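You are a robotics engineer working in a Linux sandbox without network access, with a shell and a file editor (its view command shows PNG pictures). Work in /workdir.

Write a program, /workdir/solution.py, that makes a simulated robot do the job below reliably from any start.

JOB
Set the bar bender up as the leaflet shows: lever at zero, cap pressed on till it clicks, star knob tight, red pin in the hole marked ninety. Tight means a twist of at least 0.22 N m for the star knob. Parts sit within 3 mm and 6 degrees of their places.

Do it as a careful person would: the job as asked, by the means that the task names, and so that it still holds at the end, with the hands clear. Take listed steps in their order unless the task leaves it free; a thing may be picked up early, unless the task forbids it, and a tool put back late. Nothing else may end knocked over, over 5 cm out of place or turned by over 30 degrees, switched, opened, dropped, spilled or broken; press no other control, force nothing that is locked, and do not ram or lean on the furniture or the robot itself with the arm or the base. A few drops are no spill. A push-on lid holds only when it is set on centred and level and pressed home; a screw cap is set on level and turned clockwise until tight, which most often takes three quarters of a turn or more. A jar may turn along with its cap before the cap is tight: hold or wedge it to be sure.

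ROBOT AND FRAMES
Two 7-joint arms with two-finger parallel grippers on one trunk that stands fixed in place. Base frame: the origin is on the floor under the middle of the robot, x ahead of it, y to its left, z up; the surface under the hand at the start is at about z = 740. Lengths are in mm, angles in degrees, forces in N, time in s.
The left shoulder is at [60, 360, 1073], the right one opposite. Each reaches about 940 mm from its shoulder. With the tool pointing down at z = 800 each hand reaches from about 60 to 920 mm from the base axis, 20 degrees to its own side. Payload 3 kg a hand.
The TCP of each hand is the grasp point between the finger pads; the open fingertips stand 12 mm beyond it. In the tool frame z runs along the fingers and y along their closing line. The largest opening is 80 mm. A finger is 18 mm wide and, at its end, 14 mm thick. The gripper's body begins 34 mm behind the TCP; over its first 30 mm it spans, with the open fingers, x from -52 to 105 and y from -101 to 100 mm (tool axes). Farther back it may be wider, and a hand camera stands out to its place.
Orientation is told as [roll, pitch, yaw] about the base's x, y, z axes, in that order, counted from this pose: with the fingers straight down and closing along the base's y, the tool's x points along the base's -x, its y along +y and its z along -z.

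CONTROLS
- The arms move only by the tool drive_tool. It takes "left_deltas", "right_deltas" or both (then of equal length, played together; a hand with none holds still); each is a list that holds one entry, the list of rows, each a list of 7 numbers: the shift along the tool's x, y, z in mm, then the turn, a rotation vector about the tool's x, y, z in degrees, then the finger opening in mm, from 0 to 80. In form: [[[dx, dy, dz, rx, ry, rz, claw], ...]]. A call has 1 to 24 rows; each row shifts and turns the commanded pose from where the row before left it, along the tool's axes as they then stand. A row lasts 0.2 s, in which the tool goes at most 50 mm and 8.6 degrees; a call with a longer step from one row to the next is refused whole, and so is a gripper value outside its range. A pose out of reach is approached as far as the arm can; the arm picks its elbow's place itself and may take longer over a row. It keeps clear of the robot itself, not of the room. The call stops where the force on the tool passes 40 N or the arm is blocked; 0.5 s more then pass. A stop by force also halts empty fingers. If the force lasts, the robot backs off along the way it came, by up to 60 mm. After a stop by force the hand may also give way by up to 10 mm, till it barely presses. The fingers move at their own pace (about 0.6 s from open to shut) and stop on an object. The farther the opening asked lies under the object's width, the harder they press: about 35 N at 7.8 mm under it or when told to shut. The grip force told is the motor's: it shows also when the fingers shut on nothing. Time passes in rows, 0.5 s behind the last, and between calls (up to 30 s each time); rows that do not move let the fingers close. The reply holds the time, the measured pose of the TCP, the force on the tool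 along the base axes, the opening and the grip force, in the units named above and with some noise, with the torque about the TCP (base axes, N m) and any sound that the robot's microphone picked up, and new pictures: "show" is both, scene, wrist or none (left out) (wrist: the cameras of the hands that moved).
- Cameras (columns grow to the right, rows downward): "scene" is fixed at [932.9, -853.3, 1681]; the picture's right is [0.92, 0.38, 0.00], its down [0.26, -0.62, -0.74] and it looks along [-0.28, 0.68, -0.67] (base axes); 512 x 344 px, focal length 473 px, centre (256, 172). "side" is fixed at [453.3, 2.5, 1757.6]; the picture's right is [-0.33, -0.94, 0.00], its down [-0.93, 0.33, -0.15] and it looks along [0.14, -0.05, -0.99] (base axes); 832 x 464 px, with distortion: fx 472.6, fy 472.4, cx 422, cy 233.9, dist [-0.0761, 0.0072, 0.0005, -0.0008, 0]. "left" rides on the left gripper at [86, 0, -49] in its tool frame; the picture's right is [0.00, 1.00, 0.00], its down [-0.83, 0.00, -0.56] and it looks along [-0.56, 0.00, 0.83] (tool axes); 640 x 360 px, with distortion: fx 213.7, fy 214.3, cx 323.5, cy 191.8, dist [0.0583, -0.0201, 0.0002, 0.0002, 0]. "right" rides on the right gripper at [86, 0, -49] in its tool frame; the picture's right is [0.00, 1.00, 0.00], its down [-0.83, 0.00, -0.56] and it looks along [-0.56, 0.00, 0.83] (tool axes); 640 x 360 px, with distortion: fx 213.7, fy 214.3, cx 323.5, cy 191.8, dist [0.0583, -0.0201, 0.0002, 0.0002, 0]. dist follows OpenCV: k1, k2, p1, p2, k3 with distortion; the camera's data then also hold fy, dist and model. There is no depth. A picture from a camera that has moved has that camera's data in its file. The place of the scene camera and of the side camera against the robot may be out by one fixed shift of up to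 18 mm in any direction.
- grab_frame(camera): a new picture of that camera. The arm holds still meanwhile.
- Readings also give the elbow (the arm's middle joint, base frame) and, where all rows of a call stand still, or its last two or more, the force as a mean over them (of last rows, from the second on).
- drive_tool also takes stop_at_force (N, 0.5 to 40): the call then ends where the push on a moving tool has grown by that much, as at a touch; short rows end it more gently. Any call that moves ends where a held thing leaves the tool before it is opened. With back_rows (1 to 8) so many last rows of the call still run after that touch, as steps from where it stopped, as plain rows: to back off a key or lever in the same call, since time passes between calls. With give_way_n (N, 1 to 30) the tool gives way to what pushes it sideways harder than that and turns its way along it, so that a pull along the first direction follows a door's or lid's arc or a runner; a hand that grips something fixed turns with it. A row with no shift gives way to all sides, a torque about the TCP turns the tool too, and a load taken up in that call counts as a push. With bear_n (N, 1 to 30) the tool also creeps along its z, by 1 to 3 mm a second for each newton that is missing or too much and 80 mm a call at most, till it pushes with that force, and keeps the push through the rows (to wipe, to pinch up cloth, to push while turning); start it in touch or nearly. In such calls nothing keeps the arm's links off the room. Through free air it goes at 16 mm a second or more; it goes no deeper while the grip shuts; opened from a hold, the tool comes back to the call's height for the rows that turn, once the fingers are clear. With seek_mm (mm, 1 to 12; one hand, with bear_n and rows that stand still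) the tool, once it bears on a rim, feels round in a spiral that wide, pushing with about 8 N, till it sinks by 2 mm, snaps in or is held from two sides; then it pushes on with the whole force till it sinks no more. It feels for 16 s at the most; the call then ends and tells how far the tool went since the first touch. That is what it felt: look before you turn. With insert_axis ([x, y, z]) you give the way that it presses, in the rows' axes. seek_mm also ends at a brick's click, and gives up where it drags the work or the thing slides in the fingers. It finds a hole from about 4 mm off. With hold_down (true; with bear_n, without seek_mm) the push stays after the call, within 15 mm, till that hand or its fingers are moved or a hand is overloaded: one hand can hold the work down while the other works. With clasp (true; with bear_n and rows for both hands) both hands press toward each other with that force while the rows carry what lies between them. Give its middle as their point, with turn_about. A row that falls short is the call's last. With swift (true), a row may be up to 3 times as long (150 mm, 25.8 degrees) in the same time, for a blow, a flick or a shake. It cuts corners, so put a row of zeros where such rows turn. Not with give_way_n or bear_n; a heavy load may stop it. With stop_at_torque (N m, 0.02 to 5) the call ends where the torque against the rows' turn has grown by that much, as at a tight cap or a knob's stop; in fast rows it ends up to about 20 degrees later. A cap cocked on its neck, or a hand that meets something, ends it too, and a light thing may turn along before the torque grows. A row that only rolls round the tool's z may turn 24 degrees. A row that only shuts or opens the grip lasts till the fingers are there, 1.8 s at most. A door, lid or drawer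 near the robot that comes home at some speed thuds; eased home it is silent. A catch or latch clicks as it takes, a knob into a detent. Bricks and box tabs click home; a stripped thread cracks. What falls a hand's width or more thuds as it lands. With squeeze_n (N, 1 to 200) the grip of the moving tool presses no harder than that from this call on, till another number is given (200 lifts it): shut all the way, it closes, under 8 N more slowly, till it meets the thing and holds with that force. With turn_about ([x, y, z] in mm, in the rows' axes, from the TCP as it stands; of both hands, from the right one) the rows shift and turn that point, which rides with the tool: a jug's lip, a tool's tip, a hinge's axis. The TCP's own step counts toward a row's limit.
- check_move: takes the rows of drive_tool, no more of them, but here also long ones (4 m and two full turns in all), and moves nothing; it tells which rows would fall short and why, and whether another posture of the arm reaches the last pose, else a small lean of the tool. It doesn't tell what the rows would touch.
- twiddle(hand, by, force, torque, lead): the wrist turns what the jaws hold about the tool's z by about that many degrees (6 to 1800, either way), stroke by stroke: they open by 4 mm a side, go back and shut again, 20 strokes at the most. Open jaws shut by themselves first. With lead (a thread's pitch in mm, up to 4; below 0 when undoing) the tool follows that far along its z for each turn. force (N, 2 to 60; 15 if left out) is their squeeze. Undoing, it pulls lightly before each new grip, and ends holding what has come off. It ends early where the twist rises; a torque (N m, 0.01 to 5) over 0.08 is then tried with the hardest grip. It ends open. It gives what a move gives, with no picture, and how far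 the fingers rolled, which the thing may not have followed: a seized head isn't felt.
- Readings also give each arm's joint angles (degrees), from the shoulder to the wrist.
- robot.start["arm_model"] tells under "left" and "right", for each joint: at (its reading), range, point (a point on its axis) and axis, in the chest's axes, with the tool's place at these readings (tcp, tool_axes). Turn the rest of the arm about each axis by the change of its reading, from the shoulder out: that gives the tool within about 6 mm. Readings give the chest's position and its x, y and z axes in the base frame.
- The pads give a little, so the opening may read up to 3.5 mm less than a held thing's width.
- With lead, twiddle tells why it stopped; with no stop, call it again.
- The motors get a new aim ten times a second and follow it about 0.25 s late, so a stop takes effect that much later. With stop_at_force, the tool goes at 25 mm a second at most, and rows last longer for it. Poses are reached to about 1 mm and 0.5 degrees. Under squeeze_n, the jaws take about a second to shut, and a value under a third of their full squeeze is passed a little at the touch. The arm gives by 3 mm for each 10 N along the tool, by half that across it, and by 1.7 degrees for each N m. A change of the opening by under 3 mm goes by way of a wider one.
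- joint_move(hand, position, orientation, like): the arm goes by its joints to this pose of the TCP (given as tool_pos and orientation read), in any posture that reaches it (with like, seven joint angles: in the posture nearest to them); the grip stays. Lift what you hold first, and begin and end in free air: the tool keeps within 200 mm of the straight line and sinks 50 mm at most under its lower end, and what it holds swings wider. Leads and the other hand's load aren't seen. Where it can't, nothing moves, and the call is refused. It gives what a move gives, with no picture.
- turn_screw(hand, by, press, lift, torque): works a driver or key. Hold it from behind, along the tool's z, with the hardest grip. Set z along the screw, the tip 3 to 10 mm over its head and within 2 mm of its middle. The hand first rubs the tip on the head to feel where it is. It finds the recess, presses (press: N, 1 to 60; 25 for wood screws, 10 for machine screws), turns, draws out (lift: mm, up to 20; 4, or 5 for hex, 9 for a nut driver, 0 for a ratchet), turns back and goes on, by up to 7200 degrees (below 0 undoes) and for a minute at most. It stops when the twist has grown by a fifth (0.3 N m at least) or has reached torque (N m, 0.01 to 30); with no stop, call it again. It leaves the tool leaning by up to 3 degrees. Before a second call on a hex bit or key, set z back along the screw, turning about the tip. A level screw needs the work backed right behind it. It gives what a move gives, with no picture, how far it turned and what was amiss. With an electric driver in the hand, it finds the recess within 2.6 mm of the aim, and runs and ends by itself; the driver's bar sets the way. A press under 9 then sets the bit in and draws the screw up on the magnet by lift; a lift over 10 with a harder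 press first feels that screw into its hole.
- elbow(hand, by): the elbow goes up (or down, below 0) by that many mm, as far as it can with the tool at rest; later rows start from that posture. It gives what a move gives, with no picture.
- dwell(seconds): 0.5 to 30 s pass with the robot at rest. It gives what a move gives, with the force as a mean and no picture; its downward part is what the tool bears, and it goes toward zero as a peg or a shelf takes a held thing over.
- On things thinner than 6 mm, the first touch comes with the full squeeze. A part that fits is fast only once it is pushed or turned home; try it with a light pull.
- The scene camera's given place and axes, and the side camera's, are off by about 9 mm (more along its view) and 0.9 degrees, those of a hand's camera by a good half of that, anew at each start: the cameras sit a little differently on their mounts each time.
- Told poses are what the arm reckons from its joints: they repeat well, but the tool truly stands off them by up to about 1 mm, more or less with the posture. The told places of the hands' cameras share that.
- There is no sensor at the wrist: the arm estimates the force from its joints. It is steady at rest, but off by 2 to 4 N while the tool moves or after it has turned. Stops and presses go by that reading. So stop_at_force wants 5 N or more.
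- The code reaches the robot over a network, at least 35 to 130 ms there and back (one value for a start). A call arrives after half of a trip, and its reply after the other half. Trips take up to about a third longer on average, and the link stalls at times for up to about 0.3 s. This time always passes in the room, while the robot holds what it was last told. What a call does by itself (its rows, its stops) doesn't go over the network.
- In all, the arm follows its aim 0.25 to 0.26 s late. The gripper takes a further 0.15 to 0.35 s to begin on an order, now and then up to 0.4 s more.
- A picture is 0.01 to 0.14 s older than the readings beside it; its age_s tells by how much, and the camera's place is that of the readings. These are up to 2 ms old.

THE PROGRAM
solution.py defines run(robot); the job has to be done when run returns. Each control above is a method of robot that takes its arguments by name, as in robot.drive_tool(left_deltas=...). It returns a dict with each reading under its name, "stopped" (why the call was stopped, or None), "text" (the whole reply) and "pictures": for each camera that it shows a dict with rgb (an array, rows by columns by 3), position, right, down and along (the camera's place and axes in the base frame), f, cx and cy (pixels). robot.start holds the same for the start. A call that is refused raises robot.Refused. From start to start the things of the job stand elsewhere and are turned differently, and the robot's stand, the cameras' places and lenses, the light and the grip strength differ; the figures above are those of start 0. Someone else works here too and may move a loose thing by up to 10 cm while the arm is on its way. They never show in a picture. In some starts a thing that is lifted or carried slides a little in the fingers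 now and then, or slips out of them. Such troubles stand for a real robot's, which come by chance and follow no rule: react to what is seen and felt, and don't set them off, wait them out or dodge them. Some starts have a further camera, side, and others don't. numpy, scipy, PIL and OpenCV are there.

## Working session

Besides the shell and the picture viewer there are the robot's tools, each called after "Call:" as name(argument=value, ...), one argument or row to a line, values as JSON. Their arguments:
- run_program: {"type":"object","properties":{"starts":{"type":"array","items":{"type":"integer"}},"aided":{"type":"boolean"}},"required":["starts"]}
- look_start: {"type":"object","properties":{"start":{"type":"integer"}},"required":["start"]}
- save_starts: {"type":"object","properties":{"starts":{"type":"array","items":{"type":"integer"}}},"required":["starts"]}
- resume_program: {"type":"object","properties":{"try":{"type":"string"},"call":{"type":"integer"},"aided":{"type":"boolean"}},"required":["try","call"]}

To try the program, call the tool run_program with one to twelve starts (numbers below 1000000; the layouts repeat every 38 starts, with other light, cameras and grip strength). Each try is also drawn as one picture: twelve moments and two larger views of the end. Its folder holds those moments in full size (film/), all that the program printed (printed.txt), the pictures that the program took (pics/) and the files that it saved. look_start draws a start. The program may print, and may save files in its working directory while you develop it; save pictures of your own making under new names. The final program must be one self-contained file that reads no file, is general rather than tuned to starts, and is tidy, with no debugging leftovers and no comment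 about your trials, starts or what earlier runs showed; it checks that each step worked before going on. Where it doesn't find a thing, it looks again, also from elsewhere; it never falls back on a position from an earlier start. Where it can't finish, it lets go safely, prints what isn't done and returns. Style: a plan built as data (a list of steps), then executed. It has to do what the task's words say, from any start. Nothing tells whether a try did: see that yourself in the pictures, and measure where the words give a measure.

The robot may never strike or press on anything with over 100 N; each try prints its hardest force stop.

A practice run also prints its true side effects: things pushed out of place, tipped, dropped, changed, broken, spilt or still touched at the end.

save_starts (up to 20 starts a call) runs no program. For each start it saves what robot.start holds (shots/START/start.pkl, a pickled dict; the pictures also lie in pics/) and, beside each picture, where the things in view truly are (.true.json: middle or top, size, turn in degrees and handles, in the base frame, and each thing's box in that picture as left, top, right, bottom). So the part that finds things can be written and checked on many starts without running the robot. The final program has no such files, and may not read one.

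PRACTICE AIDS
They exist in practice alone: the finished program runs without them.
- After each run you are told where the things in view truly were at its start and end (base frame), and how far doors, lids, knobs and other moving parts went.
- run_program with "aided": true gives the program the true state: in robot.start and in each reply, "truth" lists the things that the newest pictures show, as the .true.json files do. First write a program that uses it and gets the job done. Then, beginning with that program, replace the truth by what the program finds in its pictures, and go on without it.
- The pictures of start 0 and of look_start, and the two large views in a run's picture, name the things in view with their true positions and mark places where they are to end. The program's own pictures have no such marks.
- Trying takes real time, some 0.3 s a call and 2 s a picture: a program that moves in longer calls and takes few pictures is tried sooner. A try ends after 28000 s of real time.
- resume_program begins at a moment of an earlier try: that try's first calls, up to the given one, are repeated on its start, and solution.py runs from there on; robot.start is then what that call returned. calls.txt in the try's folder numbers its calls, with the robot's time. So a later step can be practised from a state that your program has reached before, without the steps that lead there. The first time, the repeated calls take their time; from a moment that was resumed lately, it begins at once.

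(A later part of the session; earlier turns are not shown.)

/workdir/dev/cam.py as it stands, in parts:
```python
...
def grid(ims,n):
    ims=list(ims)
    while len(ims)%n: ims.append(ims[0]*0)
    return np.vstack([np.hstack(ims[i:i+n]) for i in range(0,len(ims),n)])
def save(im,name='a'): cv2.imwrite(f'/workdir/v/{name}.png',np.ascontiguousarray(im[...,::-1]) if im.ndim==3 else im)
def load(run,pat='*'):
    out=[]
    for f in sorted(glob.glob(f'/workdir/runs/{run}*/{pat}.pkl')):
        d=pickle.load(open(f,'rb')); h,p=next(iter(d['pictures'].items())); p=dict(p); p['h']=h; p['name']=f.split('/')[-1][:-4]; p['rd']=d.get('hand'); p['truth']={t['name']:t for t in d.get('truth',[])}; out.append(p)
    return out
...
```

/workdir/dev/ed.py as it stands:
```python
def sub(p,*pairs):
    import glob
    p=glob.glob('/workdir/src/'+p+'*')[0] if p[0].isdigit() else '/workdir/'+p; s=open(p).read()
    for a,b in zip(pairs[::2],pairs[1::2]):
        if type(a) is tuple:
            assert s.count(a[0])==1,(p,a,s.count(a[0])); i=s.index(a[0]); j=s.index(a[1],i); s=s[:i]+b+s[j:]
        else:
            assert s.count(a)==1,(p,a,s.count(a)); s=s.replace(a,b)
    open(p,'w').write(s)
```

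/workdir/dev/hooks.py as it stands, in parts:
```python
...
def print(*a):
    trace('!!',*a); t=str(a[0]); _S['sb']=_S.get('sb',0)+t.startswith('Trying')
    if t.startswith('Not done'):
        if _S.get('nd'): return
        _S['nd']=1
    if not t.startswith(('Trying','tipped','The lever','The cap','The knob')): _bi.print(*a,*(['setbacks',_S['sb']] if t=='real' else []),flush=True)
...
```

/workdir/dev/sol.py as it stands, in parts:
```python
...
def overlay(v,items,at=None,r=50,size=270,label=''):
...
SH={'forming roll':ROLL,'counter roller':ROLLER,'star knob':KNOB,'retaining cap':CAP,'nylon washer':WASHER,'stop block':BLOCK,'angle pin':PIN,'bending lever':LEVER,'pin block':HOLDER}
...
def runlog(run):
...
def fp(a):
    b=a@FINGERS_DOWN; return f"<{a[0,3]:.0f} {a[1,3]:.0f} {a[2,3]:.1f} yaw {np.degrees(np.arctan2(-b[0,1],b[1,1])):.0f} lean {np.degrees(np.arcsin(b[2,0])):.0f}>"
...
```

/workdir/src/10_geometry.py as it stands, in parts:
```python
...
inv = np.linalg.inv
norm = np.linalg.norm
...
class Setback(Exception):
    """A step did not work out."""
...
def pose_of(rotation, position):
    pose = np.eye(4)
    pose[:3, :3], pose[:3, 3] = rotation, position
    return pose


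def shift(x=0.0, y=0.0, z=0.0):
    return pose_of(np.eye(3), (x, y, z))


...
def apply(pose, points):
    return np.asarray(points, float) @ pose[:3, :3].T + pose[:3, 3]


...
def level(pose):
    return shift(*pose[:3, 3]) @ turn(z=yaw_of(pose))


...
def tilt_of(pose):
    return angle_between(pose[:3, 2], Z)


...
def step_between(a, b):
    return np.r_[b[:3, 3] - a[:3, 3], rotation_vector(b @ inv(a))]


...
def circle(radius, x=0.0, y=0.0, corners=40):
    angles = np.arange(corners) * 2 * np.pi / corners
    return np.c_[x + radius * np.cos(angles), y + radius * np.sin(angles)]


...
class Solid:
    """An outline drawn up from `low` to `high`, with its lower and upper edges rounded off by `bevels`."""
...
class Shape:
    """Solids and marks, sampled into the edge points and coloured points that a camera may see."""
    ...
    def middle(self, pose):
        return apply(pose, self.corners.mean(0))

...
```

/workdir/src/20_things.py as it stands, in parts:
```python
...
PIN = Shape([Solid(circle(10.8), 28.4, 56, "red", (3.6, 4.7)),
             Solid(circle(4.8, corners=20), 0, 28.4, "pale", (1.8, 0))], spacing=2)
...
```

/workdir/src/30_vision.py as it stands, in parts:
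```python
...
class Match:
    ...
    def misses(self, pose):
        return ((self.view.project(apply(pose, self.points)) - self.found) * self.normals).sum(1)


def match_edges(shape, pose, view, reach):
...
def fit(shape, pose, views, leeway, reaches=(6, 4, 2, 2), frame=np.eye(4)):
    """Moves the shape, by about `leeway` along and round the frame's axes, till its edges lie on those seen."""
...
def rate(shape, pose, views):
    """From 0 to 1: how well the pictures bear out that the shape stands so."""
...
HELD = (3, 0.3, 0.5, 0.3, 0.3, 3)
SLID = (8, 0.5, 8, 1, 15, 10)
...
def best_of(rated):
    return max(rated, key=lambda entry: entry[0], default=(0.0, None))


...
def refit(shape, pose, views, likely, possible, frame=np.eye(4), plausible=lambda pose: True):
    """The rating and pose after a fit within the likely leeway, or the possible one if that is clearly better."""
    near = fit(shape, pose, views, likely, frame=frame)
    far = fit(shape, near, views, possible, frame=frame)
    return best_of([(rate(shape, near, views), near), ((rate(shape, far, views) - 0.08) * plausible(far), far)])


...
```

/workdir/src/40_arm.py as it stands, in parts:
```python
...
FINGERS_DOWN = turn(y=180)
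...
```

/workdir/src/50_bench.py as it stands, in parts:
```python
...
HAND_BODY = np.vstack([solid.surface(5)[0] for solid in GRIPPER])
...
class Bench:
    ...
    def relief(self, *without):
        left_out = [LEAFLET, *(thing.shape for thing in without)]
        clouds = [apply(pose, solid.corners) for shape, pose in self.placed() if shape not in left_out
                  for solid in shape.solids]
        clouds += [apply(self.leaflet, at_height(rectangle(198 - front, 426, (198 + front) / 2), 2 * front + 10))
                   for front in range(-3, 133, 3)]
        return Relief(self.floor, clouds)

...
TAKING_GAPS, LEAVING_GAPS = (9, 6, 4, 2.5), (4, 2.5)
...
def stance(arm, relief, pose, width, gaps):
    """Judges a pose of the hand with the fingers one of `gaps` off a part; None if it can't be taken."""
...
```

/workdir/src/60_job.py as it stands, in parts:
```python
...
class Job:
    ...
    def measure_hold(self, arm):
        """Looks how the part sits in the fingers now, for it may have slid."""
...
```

```bash
cd /workdir; awk '/tipped angle pin/{f=1} f' runs/028_start14/trace.txt | grep -vE "follow|on seat bending|trouble|too long|^ |^Runtime|^$" | cut -c1-175 | head -60
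```

```text
1418s c556 v127 !! tipped angle pin 90
1418s c556 v127 == step 24 put the red pin in the hole marked 90
1431s c561 v129 find angle pin 0.79 <487.6 -325.4 750.2 yaw 149.4 tilt 90> True E[0.6 0.0 -0.8 tilt 90/91]
1439s c564 v131 !! The lever stands 0.2 degrees from zero.
1439s c564 v131 plan right 13.64 <527.2 -349.5 756.8 yaw -31.3 lean -51 v> 40 <500.0 0.0 785.7 yaw 150.0 lean 39 v>
1460s c575 v133 grip 21.00 21.7 [-3.45 0.56 6.40]
1470s c578 v134 hold 0.54 [5.43 0.85 -5.84 -0.01 12.36 0.27] 20.80 E[0.0 -0.6 -0.3 tilt 12/1] plate [0 0 0]
1474s c580 v134   * drive_tool {'stop_at_force': 8} row 6 (right hand): touch {} [-0.1, 0.0, -1.6] [0.06, 0.08, 0.03] 20.80
1490s c586 v136 find angle pin 0.75 <485.1 7.7 750.2 yaw 145.1 tilt 90> True E[0.3 -0.6 -0.8 tilt 90/91]
1498s c589 v138 !! The lever stands 0.2 degrees from zero.
1498s c589 v138 plan right 21.21 <517.6 -8.2 756.8 yaw -26.0 lean -51 v> 40 <460.0 70.0 775.6 yaw 150.0 lean 39 v>
1523s c600 v140 grip 21.00 22.4 [-10.42 -0.39 -1.92]
1528s c601 v140   * drive_tool {} row 19 (right hand): the held thing left the tool {'heard': 'thud'} [-0.4, -1.9, 0.7] [0.2, -0.05, -0.11] 0.00
1528s c601 v140 !! Trying to put the red pin in the hole marked 90: stopped in row 19 (right hand): the held thing left the tool; the commanded pose is now the measured one.
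1538s c605 v142 find angle pin 0.84 <604.6 46.6 750.2 yaw -176.7 tilt 90> True E[0.9 -0.4 -0.8 tilt 89/91]
1553s c609 v144 find angle pin 0.79 <604.4 45.7 750.2 yaw 10.8 tilt 90> True E[0.5 -0.6 -0.8 tilt 90/91]
1561s c612 v146 !! The lever stands 0.2 degrees from zero.
1561s c612 v146 plan right 33.06 <560.7 40.6 754.2 yaw 6.6 lean 0 v> 40 <500.0 0.0 754.2 yaw 180.0 lean 0 v>
1586s c623 v148 grip 20.60 21.7 [-0.26 -0.26 3.70]
1596s c626 v149 hold 0.80 [1.03 0.23 -1.78 0 -0.13 -0.05] 20.40 E[1.9 0.5 0.9 tilt 89/91] plate [0 0 0]
1616s c634 v151 find angle pin 0.74 <454.4 -0.2 750.2 yaw 175.8 tilt 90> True E[0.4 0.2 -0.8 tilt 90/91]
1625s c637 v153 !! The lever stands 0.3 degrees from zero.
1625s c637 v153 plan right 13.68 <500.7 0.5 756.8 yaw 0.9 lean -51 v> 40 <500.0 0.0 785.7 yaw 150.0 lean 39 v>
1651s c648 v155 grip 21.00 21.9 [-4.19 0.36 5.32]
1660s c651 v156 hold 0.54 [5.50 0.34 -2.16 -0.31 9.68 0.20] 20.80 E[0.9 0.6 0.2 tilt 9/1] plate [0 0 0]
1665s c653 v156   * drive_tool {'stop_at_force': 8} row 12 (right hand): touch {} [-1.0, -1.1, 2.8] [0.08, -0.3, -0.25] 20.80
1680s c659 v158 find angle pin 0.79 <590.3 -47.4 750.2 yaw -22.2 tilt 90> True E[-0.1 0.3 -0.8 tilt 90/91]
1694s c663 v160 find angle pin 0.81 <590.1 -47.0 750.2 yaw -22.3 tilt 90> True E[-0.3 0.7 -0.8 tilt 90/91]
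1702s c666 v162 !! The lever stands 0.2 degrees from zero.
1702s c666 v162 plan left 32.95 <551.8 -25.4 754.2 yaw -29.4 lean 0 v> 40 <500.0 0.0 754.2 yaw 180.0 lean 0 v>
1734s c679 v164 grip 20.60 22.0 [0.46 -0.68 4.38]
1743s c681 v164   * drive_tool {} row 11 (left hand): the held thing left the tool {} [1.5, -0.3, 0.1] [-0.07, 0.01, -0.04] 0.00
1743s c681 v164 !! Trying to put the red pin in the hole marked 90: stopped in row 11 (left hand): the held thing left the tool; the commanded pose is now the measured one.
1755s c685 v166 find angle pin 0.74 <581.9 4.8 750.2 yaw -177.4 tilt 90> True E[0.0 -0.7 -0.8 tilt 89/91]
1769s c689 v168 find angle pin 0.70 <581.7 4.9 750.2 yaw -177.5 tilt 90> True E[-0.2 -0.5 -0.8 tilt 89/91]
1786s c694 v170 !! The lever stands 0.2 degrees from zero.
1786s c694 v170 plan right 33.06 <537.9 1.1 754.2 yaw 5.0 lean 0 v> 40 <500.0 0.0 754.2 yaw 180.0 lean 0 v>
1809s c705 v172 grip 20.60 21.9 [-0.12 -0.01 4.30]
1812s c706 v172   * drive_tool {} row 9 (right hand): the held thing left the tool {} [-0.8, 0.9, 0.2] [-0.09, -0.09, -0.11] 0.00
1812s c706 v172 !! Trying to put the red pin in the hole marked 90: stopped in row 9 (right hand): the held thing left the tool; the commanded pose is now the measured one.
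1822s c710 v174 find angle pin 0.54 <634.8 -0.6 763.2 yaw 123.2 tilt 105> True E[1.9 1.7 -4.0 tilt 104/114]
1844s c714 v176 find angle pin 0.52 <633.2 -6.7 768.2 yaw -14.2 lean -53 v> True E[1.0 -0.9 -1.6 tilt 110/114]
1860s c717 v178 !! The lever stands 0.3 degrees from zero.
1860s c717 v178 plan right 41.93 <591.0 -5.3 758.0 yaw 177.5 lean -20 v> 40 <500.0 0.0 755.6 yaw -0.0 lean 0 v>
1891s c729 v180 grip 20.80 22.2 [-1.44 -0.60 5.90]
1901s c732 v181 hold 0.62 [2.21 0.11 -6.05 0.12 5.29 -0.19] 20.80 E[-2.4 0.3 1.8 tilt 95/94] plate [0.61 -1.27 0.24]
1920s c740 v183 find angle pin 0.75 <460.0 -0.3 750.2 yaw -179.7 tilt 90> True E[0.0 0.0 -0.8 tilt 90/91]
1929s c743 v185 !! The lever stands 0.3 degrees from zero.
1929s c743 v185 plan right 14.08 <506.3 0.2 756.8 yaw 0.6 lean -51 v> 40 <500.0 0.0 785.7 yaw 150.0 lean 39 v>
1950s c754 v187 grip 20.80 22.1 [-3.69 0.42 6.39]
1960s c757 v188 hold 0.55 [4.14 0.48 -4.16 -0.48 9.03 0.42] 20.80 E[0.5 -0.4 -0.2 tilt 9/1] plate [0 0 0]
1964s c759 v188   * drive_tool {'stop_at_force': 8} row 8 (right hand): touch {} [-1.0, 0.3, -1.2] [0.0, -0.08, -0.07] 20.80
1980s c765 v190 find angle pin 0.74 <595.6 -88.4 750.2 yaw -41.4 tilt 90> True E[0.4 -0.4 -0.8 tilt 90/91]
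1994s c769 v192 find angle pin 0.80 <595.4 -88.5 750.2 yaw -41.7 tilt 90> True E[0.4 -0.3 -0.8 tilt 90/91]
2002s c772 v194 !! The lever stands 0.3 degrees from zero.
2002s c772 v194 plan left 32.91 <560.7 -61.5 754.2 yaw -37.9 lean 0 v> 40 <500.0 0.0 754.2 yaw 180.0 lean 0 v>
2034s c785 v196 grip 20.60 22.2 [-0.10 0.12 4.18]
2039s c786 v196   * drive_tool {} row 23 (left hand): the held thing left the tool {'heard': 'thud'} [0.5, 1.4, -0.3] [-0.22, -0.08, 0.28] 0.00
2039s c786 v196 !! Trying to put the red pin in the hole marked 90: stopped in row 23 (left hand): the held thing left the tool; the commanded pose is now the measured one.
2050s c790 v198 find angle pin 0.79 <519.4 -78.1 750.2 yaw 74.9 tilt 90> True E[-0.3 -0.1 -0.8 tilt 89/91]
```

```bash
cd /workdir; awk '/tipped angle pin/{f=1} f' runs/028_start14/trace.txt | grep -vE "follow|on seat bending|trouble|too long|^ |^Runtime|^$|lever stands" | cut -c1-175 | tail -n +56 | head -24; for d in runs/02[3-8]_*; do echo "$d: $(awk '/tipped angle pin/{f=1} f' $d/trace.txt | grep -E ' plan ' | sed -E 's/.*plan (l|r)\S+ \S+ <(\S+) (\S+) \S+ yaw (\S+) lean (\S+) v> \S+ <(\S+) (\S+) (\S+) yaw (\S+) lean (\S+) v>/\1 \4,\5>\8,\9,\10;/' | tr '\n' ' ' | cut -c1-200)"; done | grep ';'; cat dev/t12.py
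```

```text
2104s c811 v204 find angle pin 0.76 <567.7 30.5 750.2 yaw 61.7 tilt 90> True E[0.3 0.4 -0.8 tilt 90/91]
2117s c815 v206 find angle pin 0.66 <568.0 30.3 750.2 yaw -118.8 tilt 90> True E[0.3 0.4 -0.8 tilt 89/91]
2125s c818 v208 plan left 17.79 <547.0 -10.9 756.8 yaw -117.1 lean -51 v> 40 <460.0 70.0 785.7 yaw -150.0 lean 39 v>
2158s c832 v210 grip 21.00 22.5 [-4.34 0.54 6.05]
2165s c835 v211 hold 0.56 [1.27 -0.61 -0.63 0.91 -0.03 -0.74] 21.00 E[0.7 0.3 -0.8 tilt 1/1] plate [0 0 0]
2200s c846 v213 find angle pin 0.83 <452.7 66.5 739.4 yaw -0.0> True E[-0.3 0.5 -0.6]
2216s c851 v215 plan right 2.13 <452.7 66.5 786.4 yaw 40.0 lean 0 v> 40 <771.9 -48.8 786.4 yaw 39.9 lean 0 v>
2233s c862 v217 grip 21.20 21.6 [-0.22 -0.13 2.30]
2237s c863 v217   * drive_tool {} row 16 (right hand): the held thing left the tool {} [1.3, -0.7, -2.3] [-0.15, -0.09, 0.24] 0.00
2237s c863 v217 !! Trying to put the red pin in the hole marked 90: stopped in row 16 (right hand): the held thing left the tool; the commanded pose is now the measured one.
2247s c867 v219 find angle pin 0.81 <551.6 31.5 739.4 yaw 0.0> True E[-0.4 0.5 -0.6]
2261s c871 v221 find angle pin 0.81 <551.8 30.9 739.4 yaw -0.0> True E[-0.2 -0.1 -0.6]
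2270s c874 v223 plan right 2.09 <551.8 30.9 786.4 yaw 30.0 lean 0 v> 40 <771.9 -48.8 786.4 yaw 29.9 lean 0 v>
2287s c885 v225 grip 21.20 21.3 [-0.56 0.12 3.30]
2292s c887 v226 hold 0.82 [0.23 0.08 -0.77 0.07 -0.08 0] 21.20 E[-0.2 0.4 0.6] plate [0.12 0.01 -0.01]
2297s c890 v226 line [-0.06 -0.00 0.27 0.05 0.17 -0.40]
2300s c891 v226 down [-0.06 -0.50 0.67 -0.33 -0.17 0.20] [-3.80 -2.20 5.20]
2302s c893 v226 == step 25 see that the lever is still at zero
2302s c901 v226 == step 26 take the hands away
2302s c909 v226 !! Not done: see that the lever is still at zero.
2302s c909 v226 !! Not done: inspect the bender.
2302s c909 v226 !! Not done: take the hands away.
2302s c909 v226 !! real 2396 cpu 447 MB 234
runs/023_start10: l -153.7,-39>787.8,-89.9,l0; 
runs/024_start13: r 98.9,-30>757.1,-0.0,r0; r 52.8,20>762.1,180.0,r0; r 53.7,20>762.1,180.0,r0; r 178.7,20>756.6,180.0,r0; r 178.9,20>756.6,180.0,r0; r 178.6,20>756.6,180.0,r0; r 178.6,20>756.6,180.0,r0; r 179.1,20>756
runs/024_start5: l -30.7,20>762.8,180.0,l0; r 180.0,20>757.2,180.0,r0; r 179.2,20>757.2,180.0,r0; r 179.6,20>757.2,180.0,r0; r 179.0,20>757.2,180.0,r0; r 178.9,20>757.2,180.0,r0; r 178.7,20>757.2,180.0,r0; r 178.6,20>
runs/024_start6: r 104.4,0>760.1,-0.0,r0; r -1.4,0>754.4,-0.0,r0; r -0.4,0>754.4,-0.0,r0; r -1.2,0>754.4,-0.0,r0; r -0.5,0>754.4,-0.0,r0; r -0.8,0>754.4,-0.0,r0; r -0.8,0>754.4,-0.0,r0; r -0.8,0>754.4,-0.0,r0; r -1.1,
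runs/024_start9: l 146.8,20>762.2,180.0,l0; r 179.0,20>756.7,180.0,r0; r 179.2,20>762.2,180.0,r0; r 179.0,20>756.7,180.0,r0; r 178.6,20>756.7,180.0,r0; r 179.2,20>756.7,180.0,r0; r 179.0,20>756.7,180.0,r0; r 178.4,20>
runs/027_start10: r -48.4,-50>786.7,120.0,r0; 
runs/027_start16: r -76.7,-51>786.0,150.0,r0; r 30.0,0>786.7,30.0,r0; 
runs/027_start19: r 118.9,-51>775.9,-120.0,r0; r 30.0,0>786.7,30.0,r0; 
runs/027_start5: r -15.8,-51>786.5,150.0,r0; l -40.0,10>787.1,-20.1,l0; 
runs/027_start7: l -112.7,-51>786.1,-90.1,l0; 
runs/028_start11: r 86.5,-51>786.2,150.0,r0; l -0.0,0>786.8,0.1,l0; 
runs/028_start14: r -31.3,-51>785.7,150.0,r0; r -26.0,-51>775.6,150.0,r0; r 6.6,0>754.2,180.0,r0; r 0.9,-51>785.7,150.0,r0; l -29.4,0>754.2,180.0,l0; r 5.0,0>754.2,180.0,r0; r 177.5,-20>755.6,-0.0,r0; r 0.6,-51>785.7,1
runs/028_start17: r -88.0,-51>786.2,-150.0,r0; l 0.0,0>786.9,0.0,l0; 
runs/028_start19: r 90.9,0>754.6,180.0,r0; l 0.7,-51>786.2,-90.0,l0; 
runs/028_start3: r 103.8,-50>786.3,120.1,r0; 
runs/028_start9: l -1.3,-51>785.7,-100.1,l0; 
from sol import *
rng=np.random.default_rng(int(sys.argv[1]))
def settle(th,G):
    if tilt_of(G)<th.steady: return shift(*G[:2,3],740)@turn(z=yaw_of(G))
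    down=-G[2,:3];r=min(th.rests[1:],key=lambda r:abs(tilt_of(r.attitude)-tilt_of(G))+angle_between(-r.attitude[2,:3],down)*(th is BENDING_LEVER))
    ax=unit(np.cross(Z,G[:3,2]));G=nudged(G,np.r_[0,0,0,ax*(tilt_of(r.attitude)-tilt_of(G))]);G=nudged(G,np.r_[0,0,0,0,0,rng.normal(0,5)])
    return shift(z=740-th.shape.heights(G)[0])@G
for th in ORDER:
  out=[];t=time.time()
  for rest in th.rests[1:]:
    out.append(f'|{tilt_of(rest.attitude):.0f}:')
    for n in range(max(2,6//len(th.rests[1:]))):
        k=rng.integers(20);arms,b=world(k,th);rel=b.relief(th)
        while 1:
            b.poses[th]=shift(rng.uniform(400,880),rng.uniform(-400,400),740)@turn(z=rng.uniform(0,360))@th.resting(rest.attitude)
            if rel.room(apply(b.poses[th],skin_points(th.shape))+Z): break
        s='';p=b.poses[th][:2,3].round()
        for i in range(5):
            if best_transfer(arms,rel,th,b.poses[th],b.seat(th)): s+='D';break
            e=best_detour(arms,b,th)
            if not e: s+=f'NONE{k}{p}';pickle.dump((k,th.name,b.poses[th]),open(f'/tmp/none_{sys.argv[1]}_{th.name[-3:]}{len(out)}.pkl','wb'));break
            s+=f'{tilt_of(e.goal):.0f}>';b.poses[th]=settle(th,e.goal)
        out.append(s)
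  print(th.name[-6:],*out,round(time.time()-t),flush=True)
```

```bash
cd /workdir/dev; python3 - <<'E'
from ed import sub
sub('60','''    def measure_hold(self, arm):
        """Looks how the part sits in the fingers now, for it may have slid."""
''','''    def measure_hold(self, arm, goal):
        """Looks how the part sits in the fingers now, for it may have slid, and whether it can still go to the goal."""
''','''        hold.pose = inv(arm.pose) @ pose

''','''        swivel = norm(step_between(arm.pose @ hold.pose, pose)[3:])
        hold.pose = inv(arm.pose) @ pose
        if swivel > 4 and not stance(arm, self.bench.relief(), goal @ inv(hold.pose), hold.width, LEAVING_GAPS):
            raise Setback(f"the {hold.thing.name} has turned too far in the fingers")

''','''            self.measure_hold(arm)
            for height''','''            self.measure_hold(arm, goal)
            for height''','''        self.measure_hold(arm)
        self.set_down''','''        self.measure_hold(arm, transfer.goal)
        self.set_down''','ATTEMPTS = 8','ATTEMPTS = 10')
sub('50','''    leans = {float(np.clip(righting, -1.5 * most, most)) for most in (0, 20, 28, 34, 40)}
''','''    leans = {float(np.clip(righting, -1.5 * most, most)) for most in (0, 20, 28, 34, 40)}
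    leans.add(righting - math.copysign(88, righting))  # lays it flat
''')
E
python3 t12.py 1 & python3 t12.py 2; wait; python3 - <<'E'
from sol import *
L=runlog('28.14')
for i in (580,653,759):
    c=L['calls'][i-1][2];P=pose_of(Rotation.from_euler('xyz',c['right_orientation'],degrees=True).as_matrix(),c['right_tool_pos'])@FINGERS_DOWN
    print(fp(P),apply(P,HAND_BODY)[:,2].min())
E
```

```text
 lever |90: NONE9[ 856. -285.] 29>D |90: NONE10[ 760. -176.] 8>D |116: 25>D 55>D |116: 55>D 25>D 33
 lever |90: 5>D 19>D |90: 0>D 0>D |116: 25>D 25>D |116: 45>D 45>D 45
roller |90: D 19>D D D D 5>D 16
roller |90: 5>D 29>D 90>D 39>D 88>D D 32
ng cap |90: 19>D D D D D 90>19>D 22
ng cap |90: D 19>D 29>D D 32>D 29>D 25
g roll |90: 19>D D 90>D |90: 29>D 90>D 19>D 28
g roll |90: 5>D 26>D 5>D |90: 5>D 19>D 90>D 30
washer |90: D D 19>D 19>D 39>D 88>D 16
washer |90: D 88>D 29>D 90>D 90>D D 13
r knob |180: 95>D 95>D |65: D D |65: D D |90: 19>D D |90: D D 29
r knob |180: 95>D 95>D |65: D D |65: D 88>D |90: D D |90: 88>D 19>D 38
 block |90: 5>D 26>D 0>D |90: 19>D 88>0>D 19>D 38
 block |90: 88>0>D 0>D 5>D |90: 29>D 0>D 88>0>D 44
le pin |180: 95>D 95>D |79: 0>D 0>D |90: 88>0>D 83>D 44
le pin |180: 95>D 95>D |79: D 88>D |90: D 88>D 25
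<502 -1 797.9 yaw 150 lean 51> 746.9750684189291
<501 -0 790.2 yaw 150 lean 48> 746.3803432523364
<502 -2 791.6 yaw 150 lean 48> 746.5816410146324
```

```bash
cd /workdir/dev; python3 - <<'E'
from sol import *
import glob
R={}
for d in sorted(glob.glob('/workdir/runs/0[12]*/log.pkl')):
    try: L=pickle.load(open(d,'rb'))
    except Exception: continue
    for n,e in enumerate(L.get('calls',[])):
        try: c,k,r=e
        except: continue
        for h in('left','right'):
            if h+'_deltas' in k and c=='drive_tool':
                P=pose_of(Rotation.from_euler('xyz',r[h+'_orientation'],degrees=True).as_matrix(),r[h+'_tool_pos'])@FINGERS_DOWN
                lean=np.degrees(np.arcsin((P@FINGERS_DOWN)[2,0]))
                if abs(lean)>15: R.setdefault(round(lean/3)*3,[]).append((round(P[2,3]-740,1),round(lean,1),round(apply(P,HAND_BODY)[:,2].min()-740,1),'STOP' if r['stopped'] else '',d.split('/')[-2].replace('_start','.')+f'c{n+1}'))
for k in sorted(R):
    if min(R[k])[2]<15: print(k,*[' '.join(map(str,x))+' |' for x in sorted(R[k])[:4]], 'STOPS',*[' '.join(map(str,x)) for x in sorted(R[k]) if x[3] and x[2]<15][:4])
E
```

```text
-66 27.9 -64.9 -4.6 STOP 019.8c30 | 55.1 -65.1 22.4  019.8c29 | 97.7 -65.1 65.0  019.8c31 | 110.8 -65.0 78.2  019.8c28 | STOPS 27.9 -64.9 -4.6 STOP 019.8c30
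-57 24.3 -57.2 0.6  024.9c484 | 24.6 -58.5 -0.8  024.13c423 | 25.8 -58.5 0.4  024.13c422 | 25.9 -57.2 2.2  024.9c483 | STOPS
-54 15.2 -53.4 -4.1 STOP 023.6c166 | 15.4 -53.6 -4.2  023.6c167 | 16.5 -54.7 -4.4 STOP 019.8c26 | 16.7 -54.9 -4.4 STOP 019.8c38 | STOPS 15.2 -53.4 -4.1 STOP 023.6c166 16.5 -54.7 -4.4 STOP 019.8c26 16.7 -54.9 -4.4 STOP 019.8c38
-51 14.5 -50.5 -1.4  024.6c246 | 14.5 -50.5 -1.4  024.6c247 | 15.0 -51.0 -1.4  023.13c222 | 15.0 -51.0 -1.4  023.13c223 | STOPS
-48 26.1 -49.0 6.2  024.6c472 | 26.3 -49.0 6.4  024.6c473 | 75.9 -49.3 56.4  024.6c470 | 76.3 -49.3 56.8  024.6c471 | STOPS
-45 15.0 -45.2 5.5 STOP 019.8c34 | 15.2 -44.9 6.1 STOP 019.8c22 | 40.1 -45.2 30.6  019.8c33 | 40.8 -44.9 31.8  019.8c21 | STOPS 15.0 -45.2 5.5 STOP 019.8c34 15.2 -44.9 6.1 STOP 019.8c22
-42 16.2 -41.9 10.9  024.6c1323 | 16.3 -41.9 11.1  024.6c1324 | 16.9 -42.0 11.5  028.19c538 | 17.2 -41.9 11.9  028.19c539 | STOPS
-39 15.2 -39.9 12.3 STOP 019.8c43 | 27.8 -38.8 2.2  023.10c498 | 27.9 -38.8 2.3  023.10c499 | 39.8 -40.0 36.7  019.8c42 | STOPS 15.2 -39.9 12.3 STOP 019.8c43
-27 33.3 -27.5 9.1  023.10c361 | 33.4 -27.5 9.2  023.10c360 | 83.2 -27.1 59.8  023.10c359 | 83.3 -27.1 59.9  023.10c358 | STOPS
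33 14.9 31.9 2.9 STOP 019.8c9 | 15.0 32.0 2.8 STOP 019.8c18 | 16.5 34.3 -0.5  027.14c147 | 16.6 34.3 -0.4  027.14c146 | STOPS 14.9 31.9 2.9 STOP 019.8c9 15.0 32.0 2.8 STOP 019.8c18
36 18.5 34.5 1.0  027.14c316 | 68.6 34.5 51.1  027.14c317 | 92.0 35.2 72.8  028.9c382 | 92.1 35.2 72.9  028.9c381 | STOPS
39 28.1 39.0 1.4  027.7c466 | 28.1 39.0 1.4  027.7c467 | 29.4 38.8 3.1  027.19c486 | 29.5 38.8 3.2  027.19c487 | STOPS
42 26.5 41.5 -5.3 STOP 019.8c14 | 29.8 41.9 -2.8  019.8c13 | 45.8 41.6 13.8  023.10c506 | 45.9 41.6 13.9  023.10c507 | STOPS 26.5 41.5 -5.3 STOP 019.8c14 46.0 43.2 10.5 STOP 027.7c539 46.4 42.6 12.3 STOP 028.3c600
45 45.0 46.0 4.2  024.9c1388 | 45.0 46.0 4.2 STOP 024.9c1387 | 45.5 43.6 9.4  026.39c248 | 46.7 43.6 10.6  026.39c247 | STOPS 45.0 46.0 4.2 STOP 024.9c1387
48 46.8 48.1 1.7  026.53c289 | 46.8 48.3 1.3  026.53c288 | 50.2 47.5 6.4 STOP 028.14c653 | 50.6 47.7 6.3  028.14c654 | STOPS 50.2 47.5 6.4 STOP 028.14c653 51.6 48.1 6.6 STOP 028.14c759
51 57.9 51.2 7.0  028.14c581 | 57.9 51.2 7.0 STOP 028.14c580 | 64.1 51.3 13.0  028.14c579 | 78.8 49.6 31.0  027.14c228 | STOPS 57.9 51.2 7.0 STOP 028.14c580
```

```bash
cd /workdir/dev; grep -hE " hold .*tilt" ../runs/02[3-8]_*/trace.txt | awk '{for(i=1;i<=NF;i++) if($i=="tilt"){split($(i+1),a,"[/\\]]"); d=a[1]-a[2]; if(d>3||d<-3) n++; m++}} END{print n,m}'; for d in ../runs/02[3-8]_*; do grep -E " hold .*tilt" $d/trace.txt | awk -v r=${d##*/} '{for(i=1;i<=NF;i++) if($i=="tilt"){split($(i+1),a,"[/\\]]"); d=a[1]-a[2]; if((d>3||d<-3)&&d>-100&&d<100) print r,$0}}' | sed 's/ plate.*//' | cut -c1-140; done | tail -30
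cat > h4.py <<'E'
from sol import *
ims=[]
for a in sys.argv[1:]:
    run,*vs=a.split(',');L=runlog(run)
    for i in map(int,vs):
        v=L['V'](i);name,H=v.e['hold'];sh=SH[name];P=v.tool@H
        near=fit(sh,P,[v],HELD,frame=v.tool)
        r,Q=best_of(refit(sh,shift(z=-s)@P,[v],HELD,SLID,v.tool) for s in(0,4,8))
        ims+=[overlay(v,[],sh.middle(P),32,250,f'{run} {i}'),overlay(v,[(sh,near)],sh.middle(P),32,250,'%.2f %.2f'%(rate(sh,P,[v]),rate(sh,near,[v]))),overlay(v,[(sh,Q)],sh.middle(P),32,250,'%.2f'%r)]
save(grid(ims,6))
E
python3 h4.py 28.14,134,156,188,211
```

```text
123 409
024_start6 2079s c804 v169 hold 0.61 [0.15 0.17 -3.92 0.02 -5.41 -0.10] 20.40 E[2.2 0.9 1.1 tilt 95/90]
024_start6 2318s c925 v198 hold 0.54 [-0.62 0.21 -3.87 0.03 -6.10 -0.23] 20.40 E[2.3 0.2 0.1 tilt 96/91]
024_start6 2441s c988 v213 hold 0.57 [-0.52 0.38 -3.96 0.01 -5.84 -0.45] 20.40 E[2.6 0.2 0.4 tilt 95/91]
024_start6 2480s c1009 v218 hold 0.59 [-0.54 0.23 -4.12 0.02 -5.99 -0.19] 20.40 E[2.3 0.8 0.9 tilt 96/91]
024_start6 2856s c1198 v263 hold 0.59 [0.31 0.26 -3.86 -0.03 -5.05 -0.18] 20.40 E[1.3 0.4 1.1 tilt 95/91]
024_start6 3330s c1426 v317 hold 0.58 [-1.00 0.41 -5.22 0.07 -8.09 -0.44] 20.40 E[3.0 0.2 0.3 tilt 98/91]
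024_start6 3458s c1489 v332 hold 0.60 [-0.01 0.27 -3.96 -0.03 -5.30 -0.22] 20.40 E[1.5 0.4 1.3 tilt 94/90]
024_start6 3611s c1568 v351 hold 0.58 [-0.28 0.36 -3.78 0.02 -5.62 -0.35] 20.40 E[2.1 1.1 1.0 tilt 95/91]
024_start6 3780s c1652 v371 hold 0.58 [0.14 0.33 -4.36 0.01 -5.88 -0.28] 20.40 E[1.5 1.0 1.3 tilt 95/91]
025_start9 215s c67 v4 hold 0.02 [-4.40 0 2.35 -0.02 0.01 0.65] 9.30 E[17.1 99.2 15.6 yaw 71.6 tilt 55/17]
026_start39 677s c245 v52 hold 0.55 [1.59 0.78 -1.07 -0.37 9.47 -0.03] 20.80 E[-2.2 -0.2 0.2 tilt 9/1]
026_start39 799s c292 v63 hold 0.34 [1.42 0.04 8.46 0.59 10.26 -0.52] 0.00 E[-8.8 4.7 52.3 tilt 10/0]
027_start5 923s c387 v87 hold 0.70 [1.41 0.30 -1.25 -2.78 0.56 -3.97] 38.40 E[0.8 2.7 -0.5 tilt 1/7]
028_start11 981s c400 v100 hold 0.68 [2.60 0.36 -0.47 -0.46 0.35 2.27] 38.50 E[0.0 2.1 -1.2 tilt 2/7]
028_start14 1470s c578 v134 hold 0.54 [5.43 0.85 -5.84 -0.01 12.36 0.27] 20.80 E[0.0 -0.6 -0.3 tilt 12/1]
028_start14 1660s c651 v156 hold 0.54 [5.50 0.34 -2.16 -0.31 9.68 0.20] 20.80 E[0.9 0.6 0.2 tilt 9/1]
028_start14 1960s c757 v188 hold 0.55 [4.14 0.48 -4.16 -0.48 9.03 0.42] 20.80 E[0.5 -0.4 -0.2 tilt 9/1]
028_start3 1625s c595 v139 hold 0.68 [2.20 0.29 -1.87 -0.13 6.94 0.25] 20.50 E[-0.3 0.6 0.2 tilt 7/1]
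```

View /workdir/v/a.png

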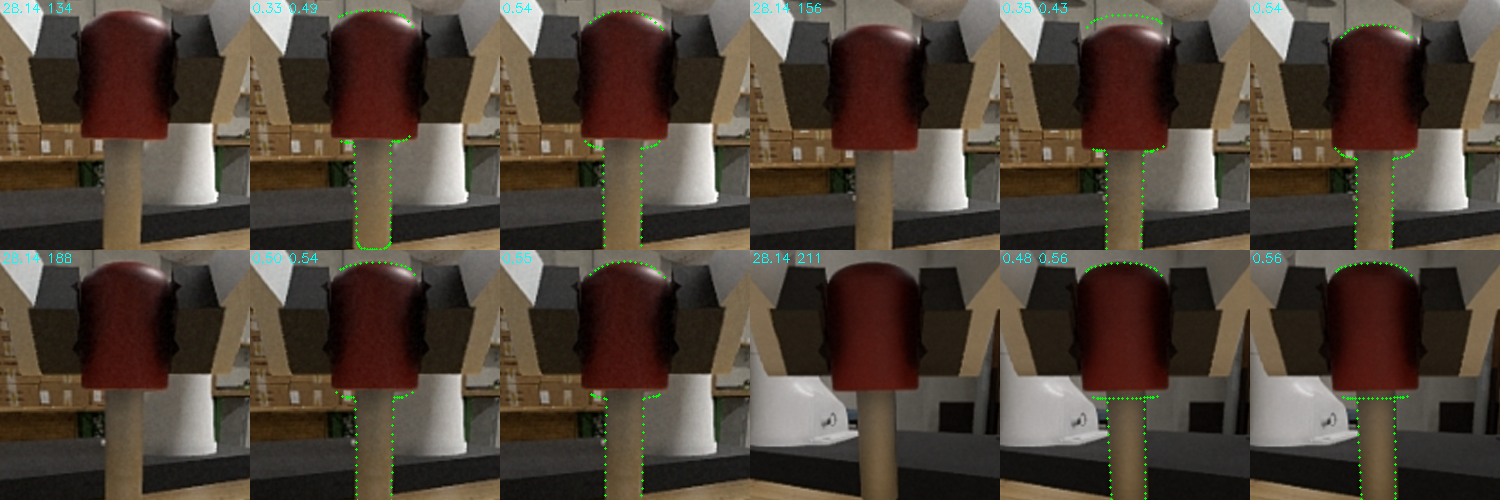

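```bash
cd /workdir/dev; cat > h5.py <<'E'
from sol import *
import glob
H=[]
for d in sorted(glob.glob('/workdir/runs/02[0-8]_*')):
    run=d.split('/')[-1].replace('_start','.')
    try: L=runlog(run)
    except Exception: continue
    for i,e in enumerate(L['views']):
        if e.get('hold') and e['opening']>5 and e['hold'][0] in e['truth']:
            m,o=L['cal'][e['side']];T=shift(*o)@e['told'];P=T@e['hold'][1];t=e['truth'][e['hold'][0]];c=SH[t['name']].corners
            H.append(dict(run=run,i=i,name=t['name'],P=P,T=T,t=t,err=(t['centre']-apply(P,(c.min(0)+c.max(0))/2)),dt=t['tilt']-tilt_of(P)))
pickle.dump(H,open('holds.pkl','wb'));print(len(H))
for n in SH:
    h=[x for x in H if x['name']==n and x['run']!='024.6']
    print(n,len(h),'swivels',[(x['run'],x['i'],round(x['dt'])) for x in h if 2.5<abs(x['dt'])<100],'\n   slides',[tuple((x['err']@x['T'][:3,:3]).round().astype(int).tolist()) for x in h if norm(x['err'])>2.5][:30])
E
python3 h5.py
```

```text
642
forming roll 45 swivels [] 
   slides []
counter roller 62 swivels [] 
   slides []
star knob 47 swivels [('023.10', 101, 5), ('024.13', 96, 7), ('024.13', 122, 9), ('024.9', 106, 7), ('024.9', 111, 4), ('027.10', 84, 7), ('027.5', 87, 7), ('027.7', 86, 7), ('028.11', 100, 7), ('028.17', 116, 7), ('028.19', 113, 7), ('028.3', 107, 7)] 
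   slides [(-1, 1, 3), (2, 0, 3)]
retaining cap 98 swivels [('023.10', 44, 4), ('023.13', 62, 3), ('027.10', 54, 5), ('028.14', 67, 3)] 
   slides [(1, -1, -2), (-2, 0, 2), (-3, 0, 2), (-4, 0, 0), (-5, 0, 2), (-2, 0, 2), (-2, 0, 1), (5, 0, 2)]
nylon washer 37 swivels [] 
   slides []
stop block 51 swivels [] 
   slides []
angle pin 180 swivels [('024.9', 138, 9), ('024.9', 203, 9), ('024.9', 293, 4), ('028.14', 181, 3)] 
   slides [(2, 0, 7), (1, 0, 4), (2, 1, 2)]
bending lever 63 swivels [('025.9', 4, -39)] 
   slides [(-3, 1, 1), (-4, 1, -2), (-3, 1, -2), (-4, 2, -2), (-3, 2, -2), (-5, 1, -2), (-2, 1, -2), (-4, 0, -2), (-3, 0, -1), (-4, 0, -2), (2, 0, -2), (-3, 1, 1), (-2, 1, 0), (-4, 0, 1), (3, -1, 0), (23, -77, 62), (-2, 1, 2), (-3, 1, 1)]
pin block 0 swivels [] 
   slides []
```

```bash
cd /workdir/dev; cat > h6.py <<'E'
from sol import *
H=[x for x in pickle.load(open('holds.pkl','rb')) if x['name']=='angle pin']
def mk(lo=28.4,b0=3.6,hi=56,b1=4.7,r=10.8,rs=4.8,bs=1.8): return Shape([Solid(circle(r), lo, hi, "red", (b0, b1)),Solid(circle(rs, corners=20), 0, lo, "pale", (bs, 0))], spacing=2)
if __name__=='__main__':
  ims=[]
  for run,i in (('028.14',134),('028.14',211),('028.3',139),('028.14',149),('028.14',226),('026.39',52)):
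    L=runlog(run);v=L['V'](i);P=v.tool@v.e['hold'][1]
    ims+=[overlay(v,[],apply(P,28*Z),36,260,f'{run} {i}'),overlay(v,[(PIN,P)],apply(P,28*Z),36,260)]
  save(grid(ims[::2]+ims[1::2],6))
E
python3 h6.py
```

```text
(no output)
```

View /workdir/v/a.png

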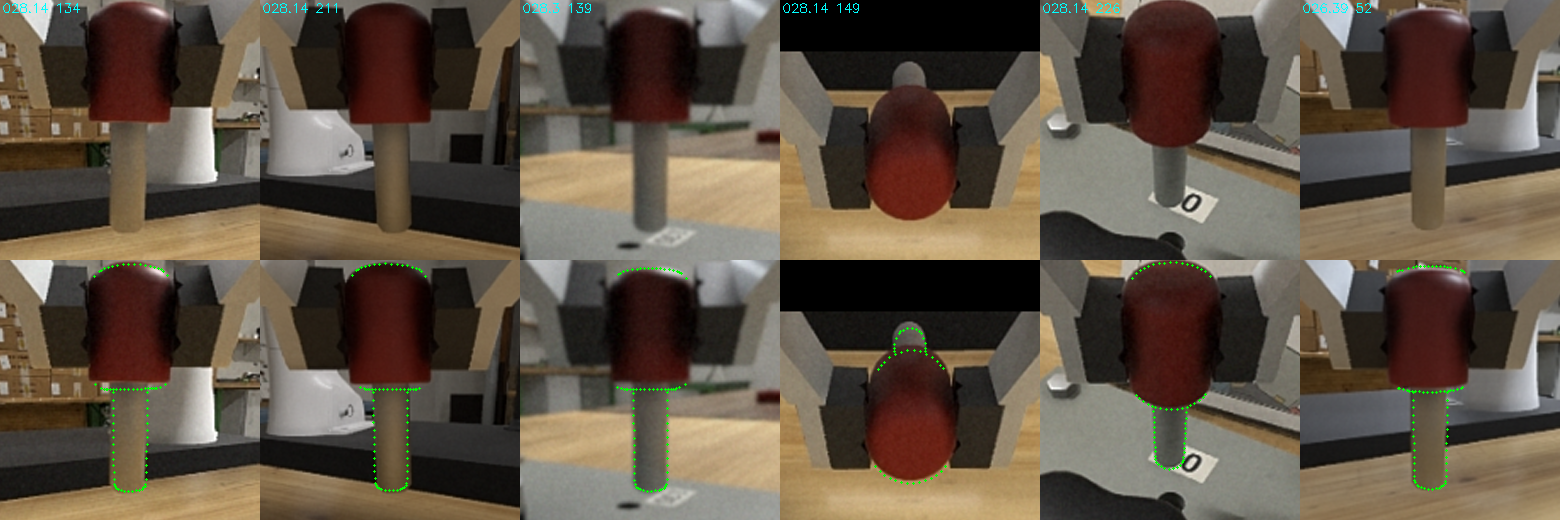

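```bash
cd /workdir/dev; cat > h7.py <<'E'
from h6 import *
Ls={};V=[]
H=[x for x in H if not x['run'].startswith('024')]
for x in H:
    L=Ls.setdefault(x['run'],runlog(x['run']));v=L['V'](x['i']);V.append((v,x))
print(len(V))
def score(**k):
    sh=mk(**k);s=[]
    for v,x in V:
        P=fit(sh,x['P'],[v],(3,.5,3,.5,.5,.5),frame=v.tool);m=match_edges(sh,P,v,3)
        if m: s.append(np.average(np.minimum(abs(m.misses(P)),2),weights=m.weights+1e-6))
    return np.mean(s)
print('old',score())
p=dict(lo=30,b0=1,hi=56,b1=4.7,r=10.8,rs=4.8,bs=1.8);best=score(**p);print(best)
for st in(.6,.3,.15):
    for k in p:
        for d in(st,-st):
            while p[k]+d>0.05 and (s:=score(**{**p,k:p[k]+d}))<best-1e-3: best=s;p[k]+=d
    print(best,{k:round(v,2) for k,v in p.items()},flush=True)
E
time python3 h7.py
```

```text
42
old 0.3951322657200056
0.3127171870894307
0.2638574662396251 {'lo': 30, 'b0': 1, 'hi': 55.4, 'b1': 5.3, 'r': 10.8, 'rs': 4.8, 'bs': 3.0}
0.262710897282828 {'lo': 30, 'b0': 1, 'hi': 55.4, 'b1': 5.6, 'r': 10.8, 'rs': 4.8, 'bs': 3.0}
0.262710897282828 {'lo': 30, 'b0': 1, 'hi': 55.4, 'b1': 5.6, 'r': 10.8, 'rs': 4.8, 'bs': 3.0}
real	0m51.530s
user	0m49.813s
sys	0m0.418s
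```

```bash
cd /workdir/dev; cat > h8.py <<'E'
from h6 import *
Ls={};V=[]
for x in H:
    if x['run'].startswith('024') and x['i']%5: continue
    L=Ls.setdefault(x['run'],runlog(x['run']));V.append((L['V'](x['i']),x))
for k in({},dict(lo=30,b0=1,hi=55.7,b1=5.5,bs=2.6),dict(lo=30,b0=1,hi=55.4,b1=5.5,bs=3)):
    sh=mk(**k);G={}
    for v,x in V:
        r,Q=best_of(refit(sh,shift(z=-s)@x['P'],[v],HELD,SLID,v.tool) for s in(0,4,8))
        F=level(x['T']@FINGERS_DOWN)[:3,:3]
        G.setdefault(round(tilt_of(FINGERS_DOWN@inv(x['T'])@x['P'])/45),[]).append([*((apply(Q,28*Z)-x['t']['centre'])@F),tilt_of(Q)-x['t']['tilt'],r])
    for g in sorted(G): print(g,len(G[g]),np.mean(G[g],0),np.std(G[g],0),np.abs(G[g]).max(0)[:4])
    print()
E
python3 h8.py
```

```text
0 24 [-0.21  0.28  0.34  0.34  0.8 ] [0.62 0.37 0.38 0.78 0.04] [1.67 0.78 1.52 3.92]
1 15 [0.42 0.17 0.34 2.76 0.6 ] [1.83 0.5  0.82 4.31 0.06] [ 4.05  1.23  1.97 11.26]
2 3 [-1.93 -0.08  1.1  -0.    0.73] [0.39 0.33 0.46 1.37 0.08] [2.43 0.48 1.75 1.92]

0 24 [-1.46  0.28  1.23  0.18  0.79] [0.56 0.39 0.45 0.2  0.04] [2.47 0.84 2.51 0.61]
1 15 [-1.5   0.21  0.16 -0.45  0.68] [0.83 0.52 0.8  0.54 0.07] [2.89 1.35 2.66 1.28]
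2 3 [-2.48 -0.06  1.19  0.02  0.69] [0.12 0.31 0.3  0.58 0.05] [2.59 0.44 1.61 0.72]

0 24 [-2.    0.28  1.66  0.19  0.79] [0.58 0.4  0.54 0.19 0.04] [3.12 0.87 3.02 0.54]
1 15 [-2.07  0.22  0.04  0.01  0.68] [0.97 0.53 0.97 2.06 0.08] [3.59 1.37 2.99 7.61]
2 3 [-2.84 -0.05  1.33 -0.04  0.68] [0.27 0.3  0.21 0.49 0.04] [3.03 0.42 1.63 0.74]
```

```bash
cd /workdir/dev; sed -i 's/^for k in({},.*/for k in(dict(lo=30,b0=1,hi=56,b1=4.7,bs=1.8,r=11,rs=4.9),dict(lo=30,b0=1,hi=56,b1=4.7,bs=1.5,r=10.9,rs=4.85),dict(lo=30,b0=1,hi=56.3,b1=5.3,bs=1.8,r=11,rs=4.9),dict(lo=30,b0=1,hi=56,b1=4.2,bs=1.5,r=10.8,rs=4.8)):/' h8.py; python3 h8.py
```

```text
0 24 [0.16 0.28 0.08 0.16 0.82] [0.57 0.36 0.42 0.2  0.03] [1.19 0.8  1.2  0.66]
1 15 [-0.16  0.2  -0.5  -0.05  0.7 ] [0.57 0.52 1.23 1.99 0.08] [1.2  1.28 4.85 7.26]
2 3 [ 0.68 -0.2  -0.88 -1.44  0.72] [1.44 0.26 1.06 0.98 0.08] [2.72 0.54 2.37 2.79]

0 24 [-0.02  0.28  0.19  0.19  0.82] [0.57 0.36 0.41 0.21 0.03] [1.37 0.79 1.34 0.59]
1 15 [-0.24  0.19 -0.06 -0.48  0.69] [0.55 0.53 0.49 0.52 0.08] [1.23 1.26 1.13 1.29]
2 3 [-0.96 -0.13  0.41 -0.07  0.73] [0.26 0.33 0.41 1.07 0.09] [1.31 0.52 0.99 1.42]

0 24 [ 0.31  0.28 -0.03  0.22  0.82] [0.56 0.37 0.41 0.37 0.04] [1.26 0.79 1.11 1.8 ]
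1 15 [ 0.    0.2  -0.5  -0.04  0.71] [0.56 0.53 1.16 1.98 0.08] [1.15 1.26 4.58 7.24]
2 3 [ 0.54 -0.19 -0.81 -1.46  0.72] [1.49 0.26 1.03 0.99 0.08] [2.65 0.53 2.27 2.83]

0 24 [0.01 0.29 0.06 0.18 0.81] [0.56 0.36 0.41 0.22 0.04] [1.38 0.8  1.19 0.61]
1 15 [-0.14  0.22 -0.34 -0.06  0.67] [0.53 0.53 1.11 1.9  0.07] [1.1  1.3  4.03 6.89]
2 3 [-1.03 -0.12  0.56  0.07  0.73] [0.6  0.35 0.58 1.29 0.07] [1.86 0.54 1.37 1.88]
```

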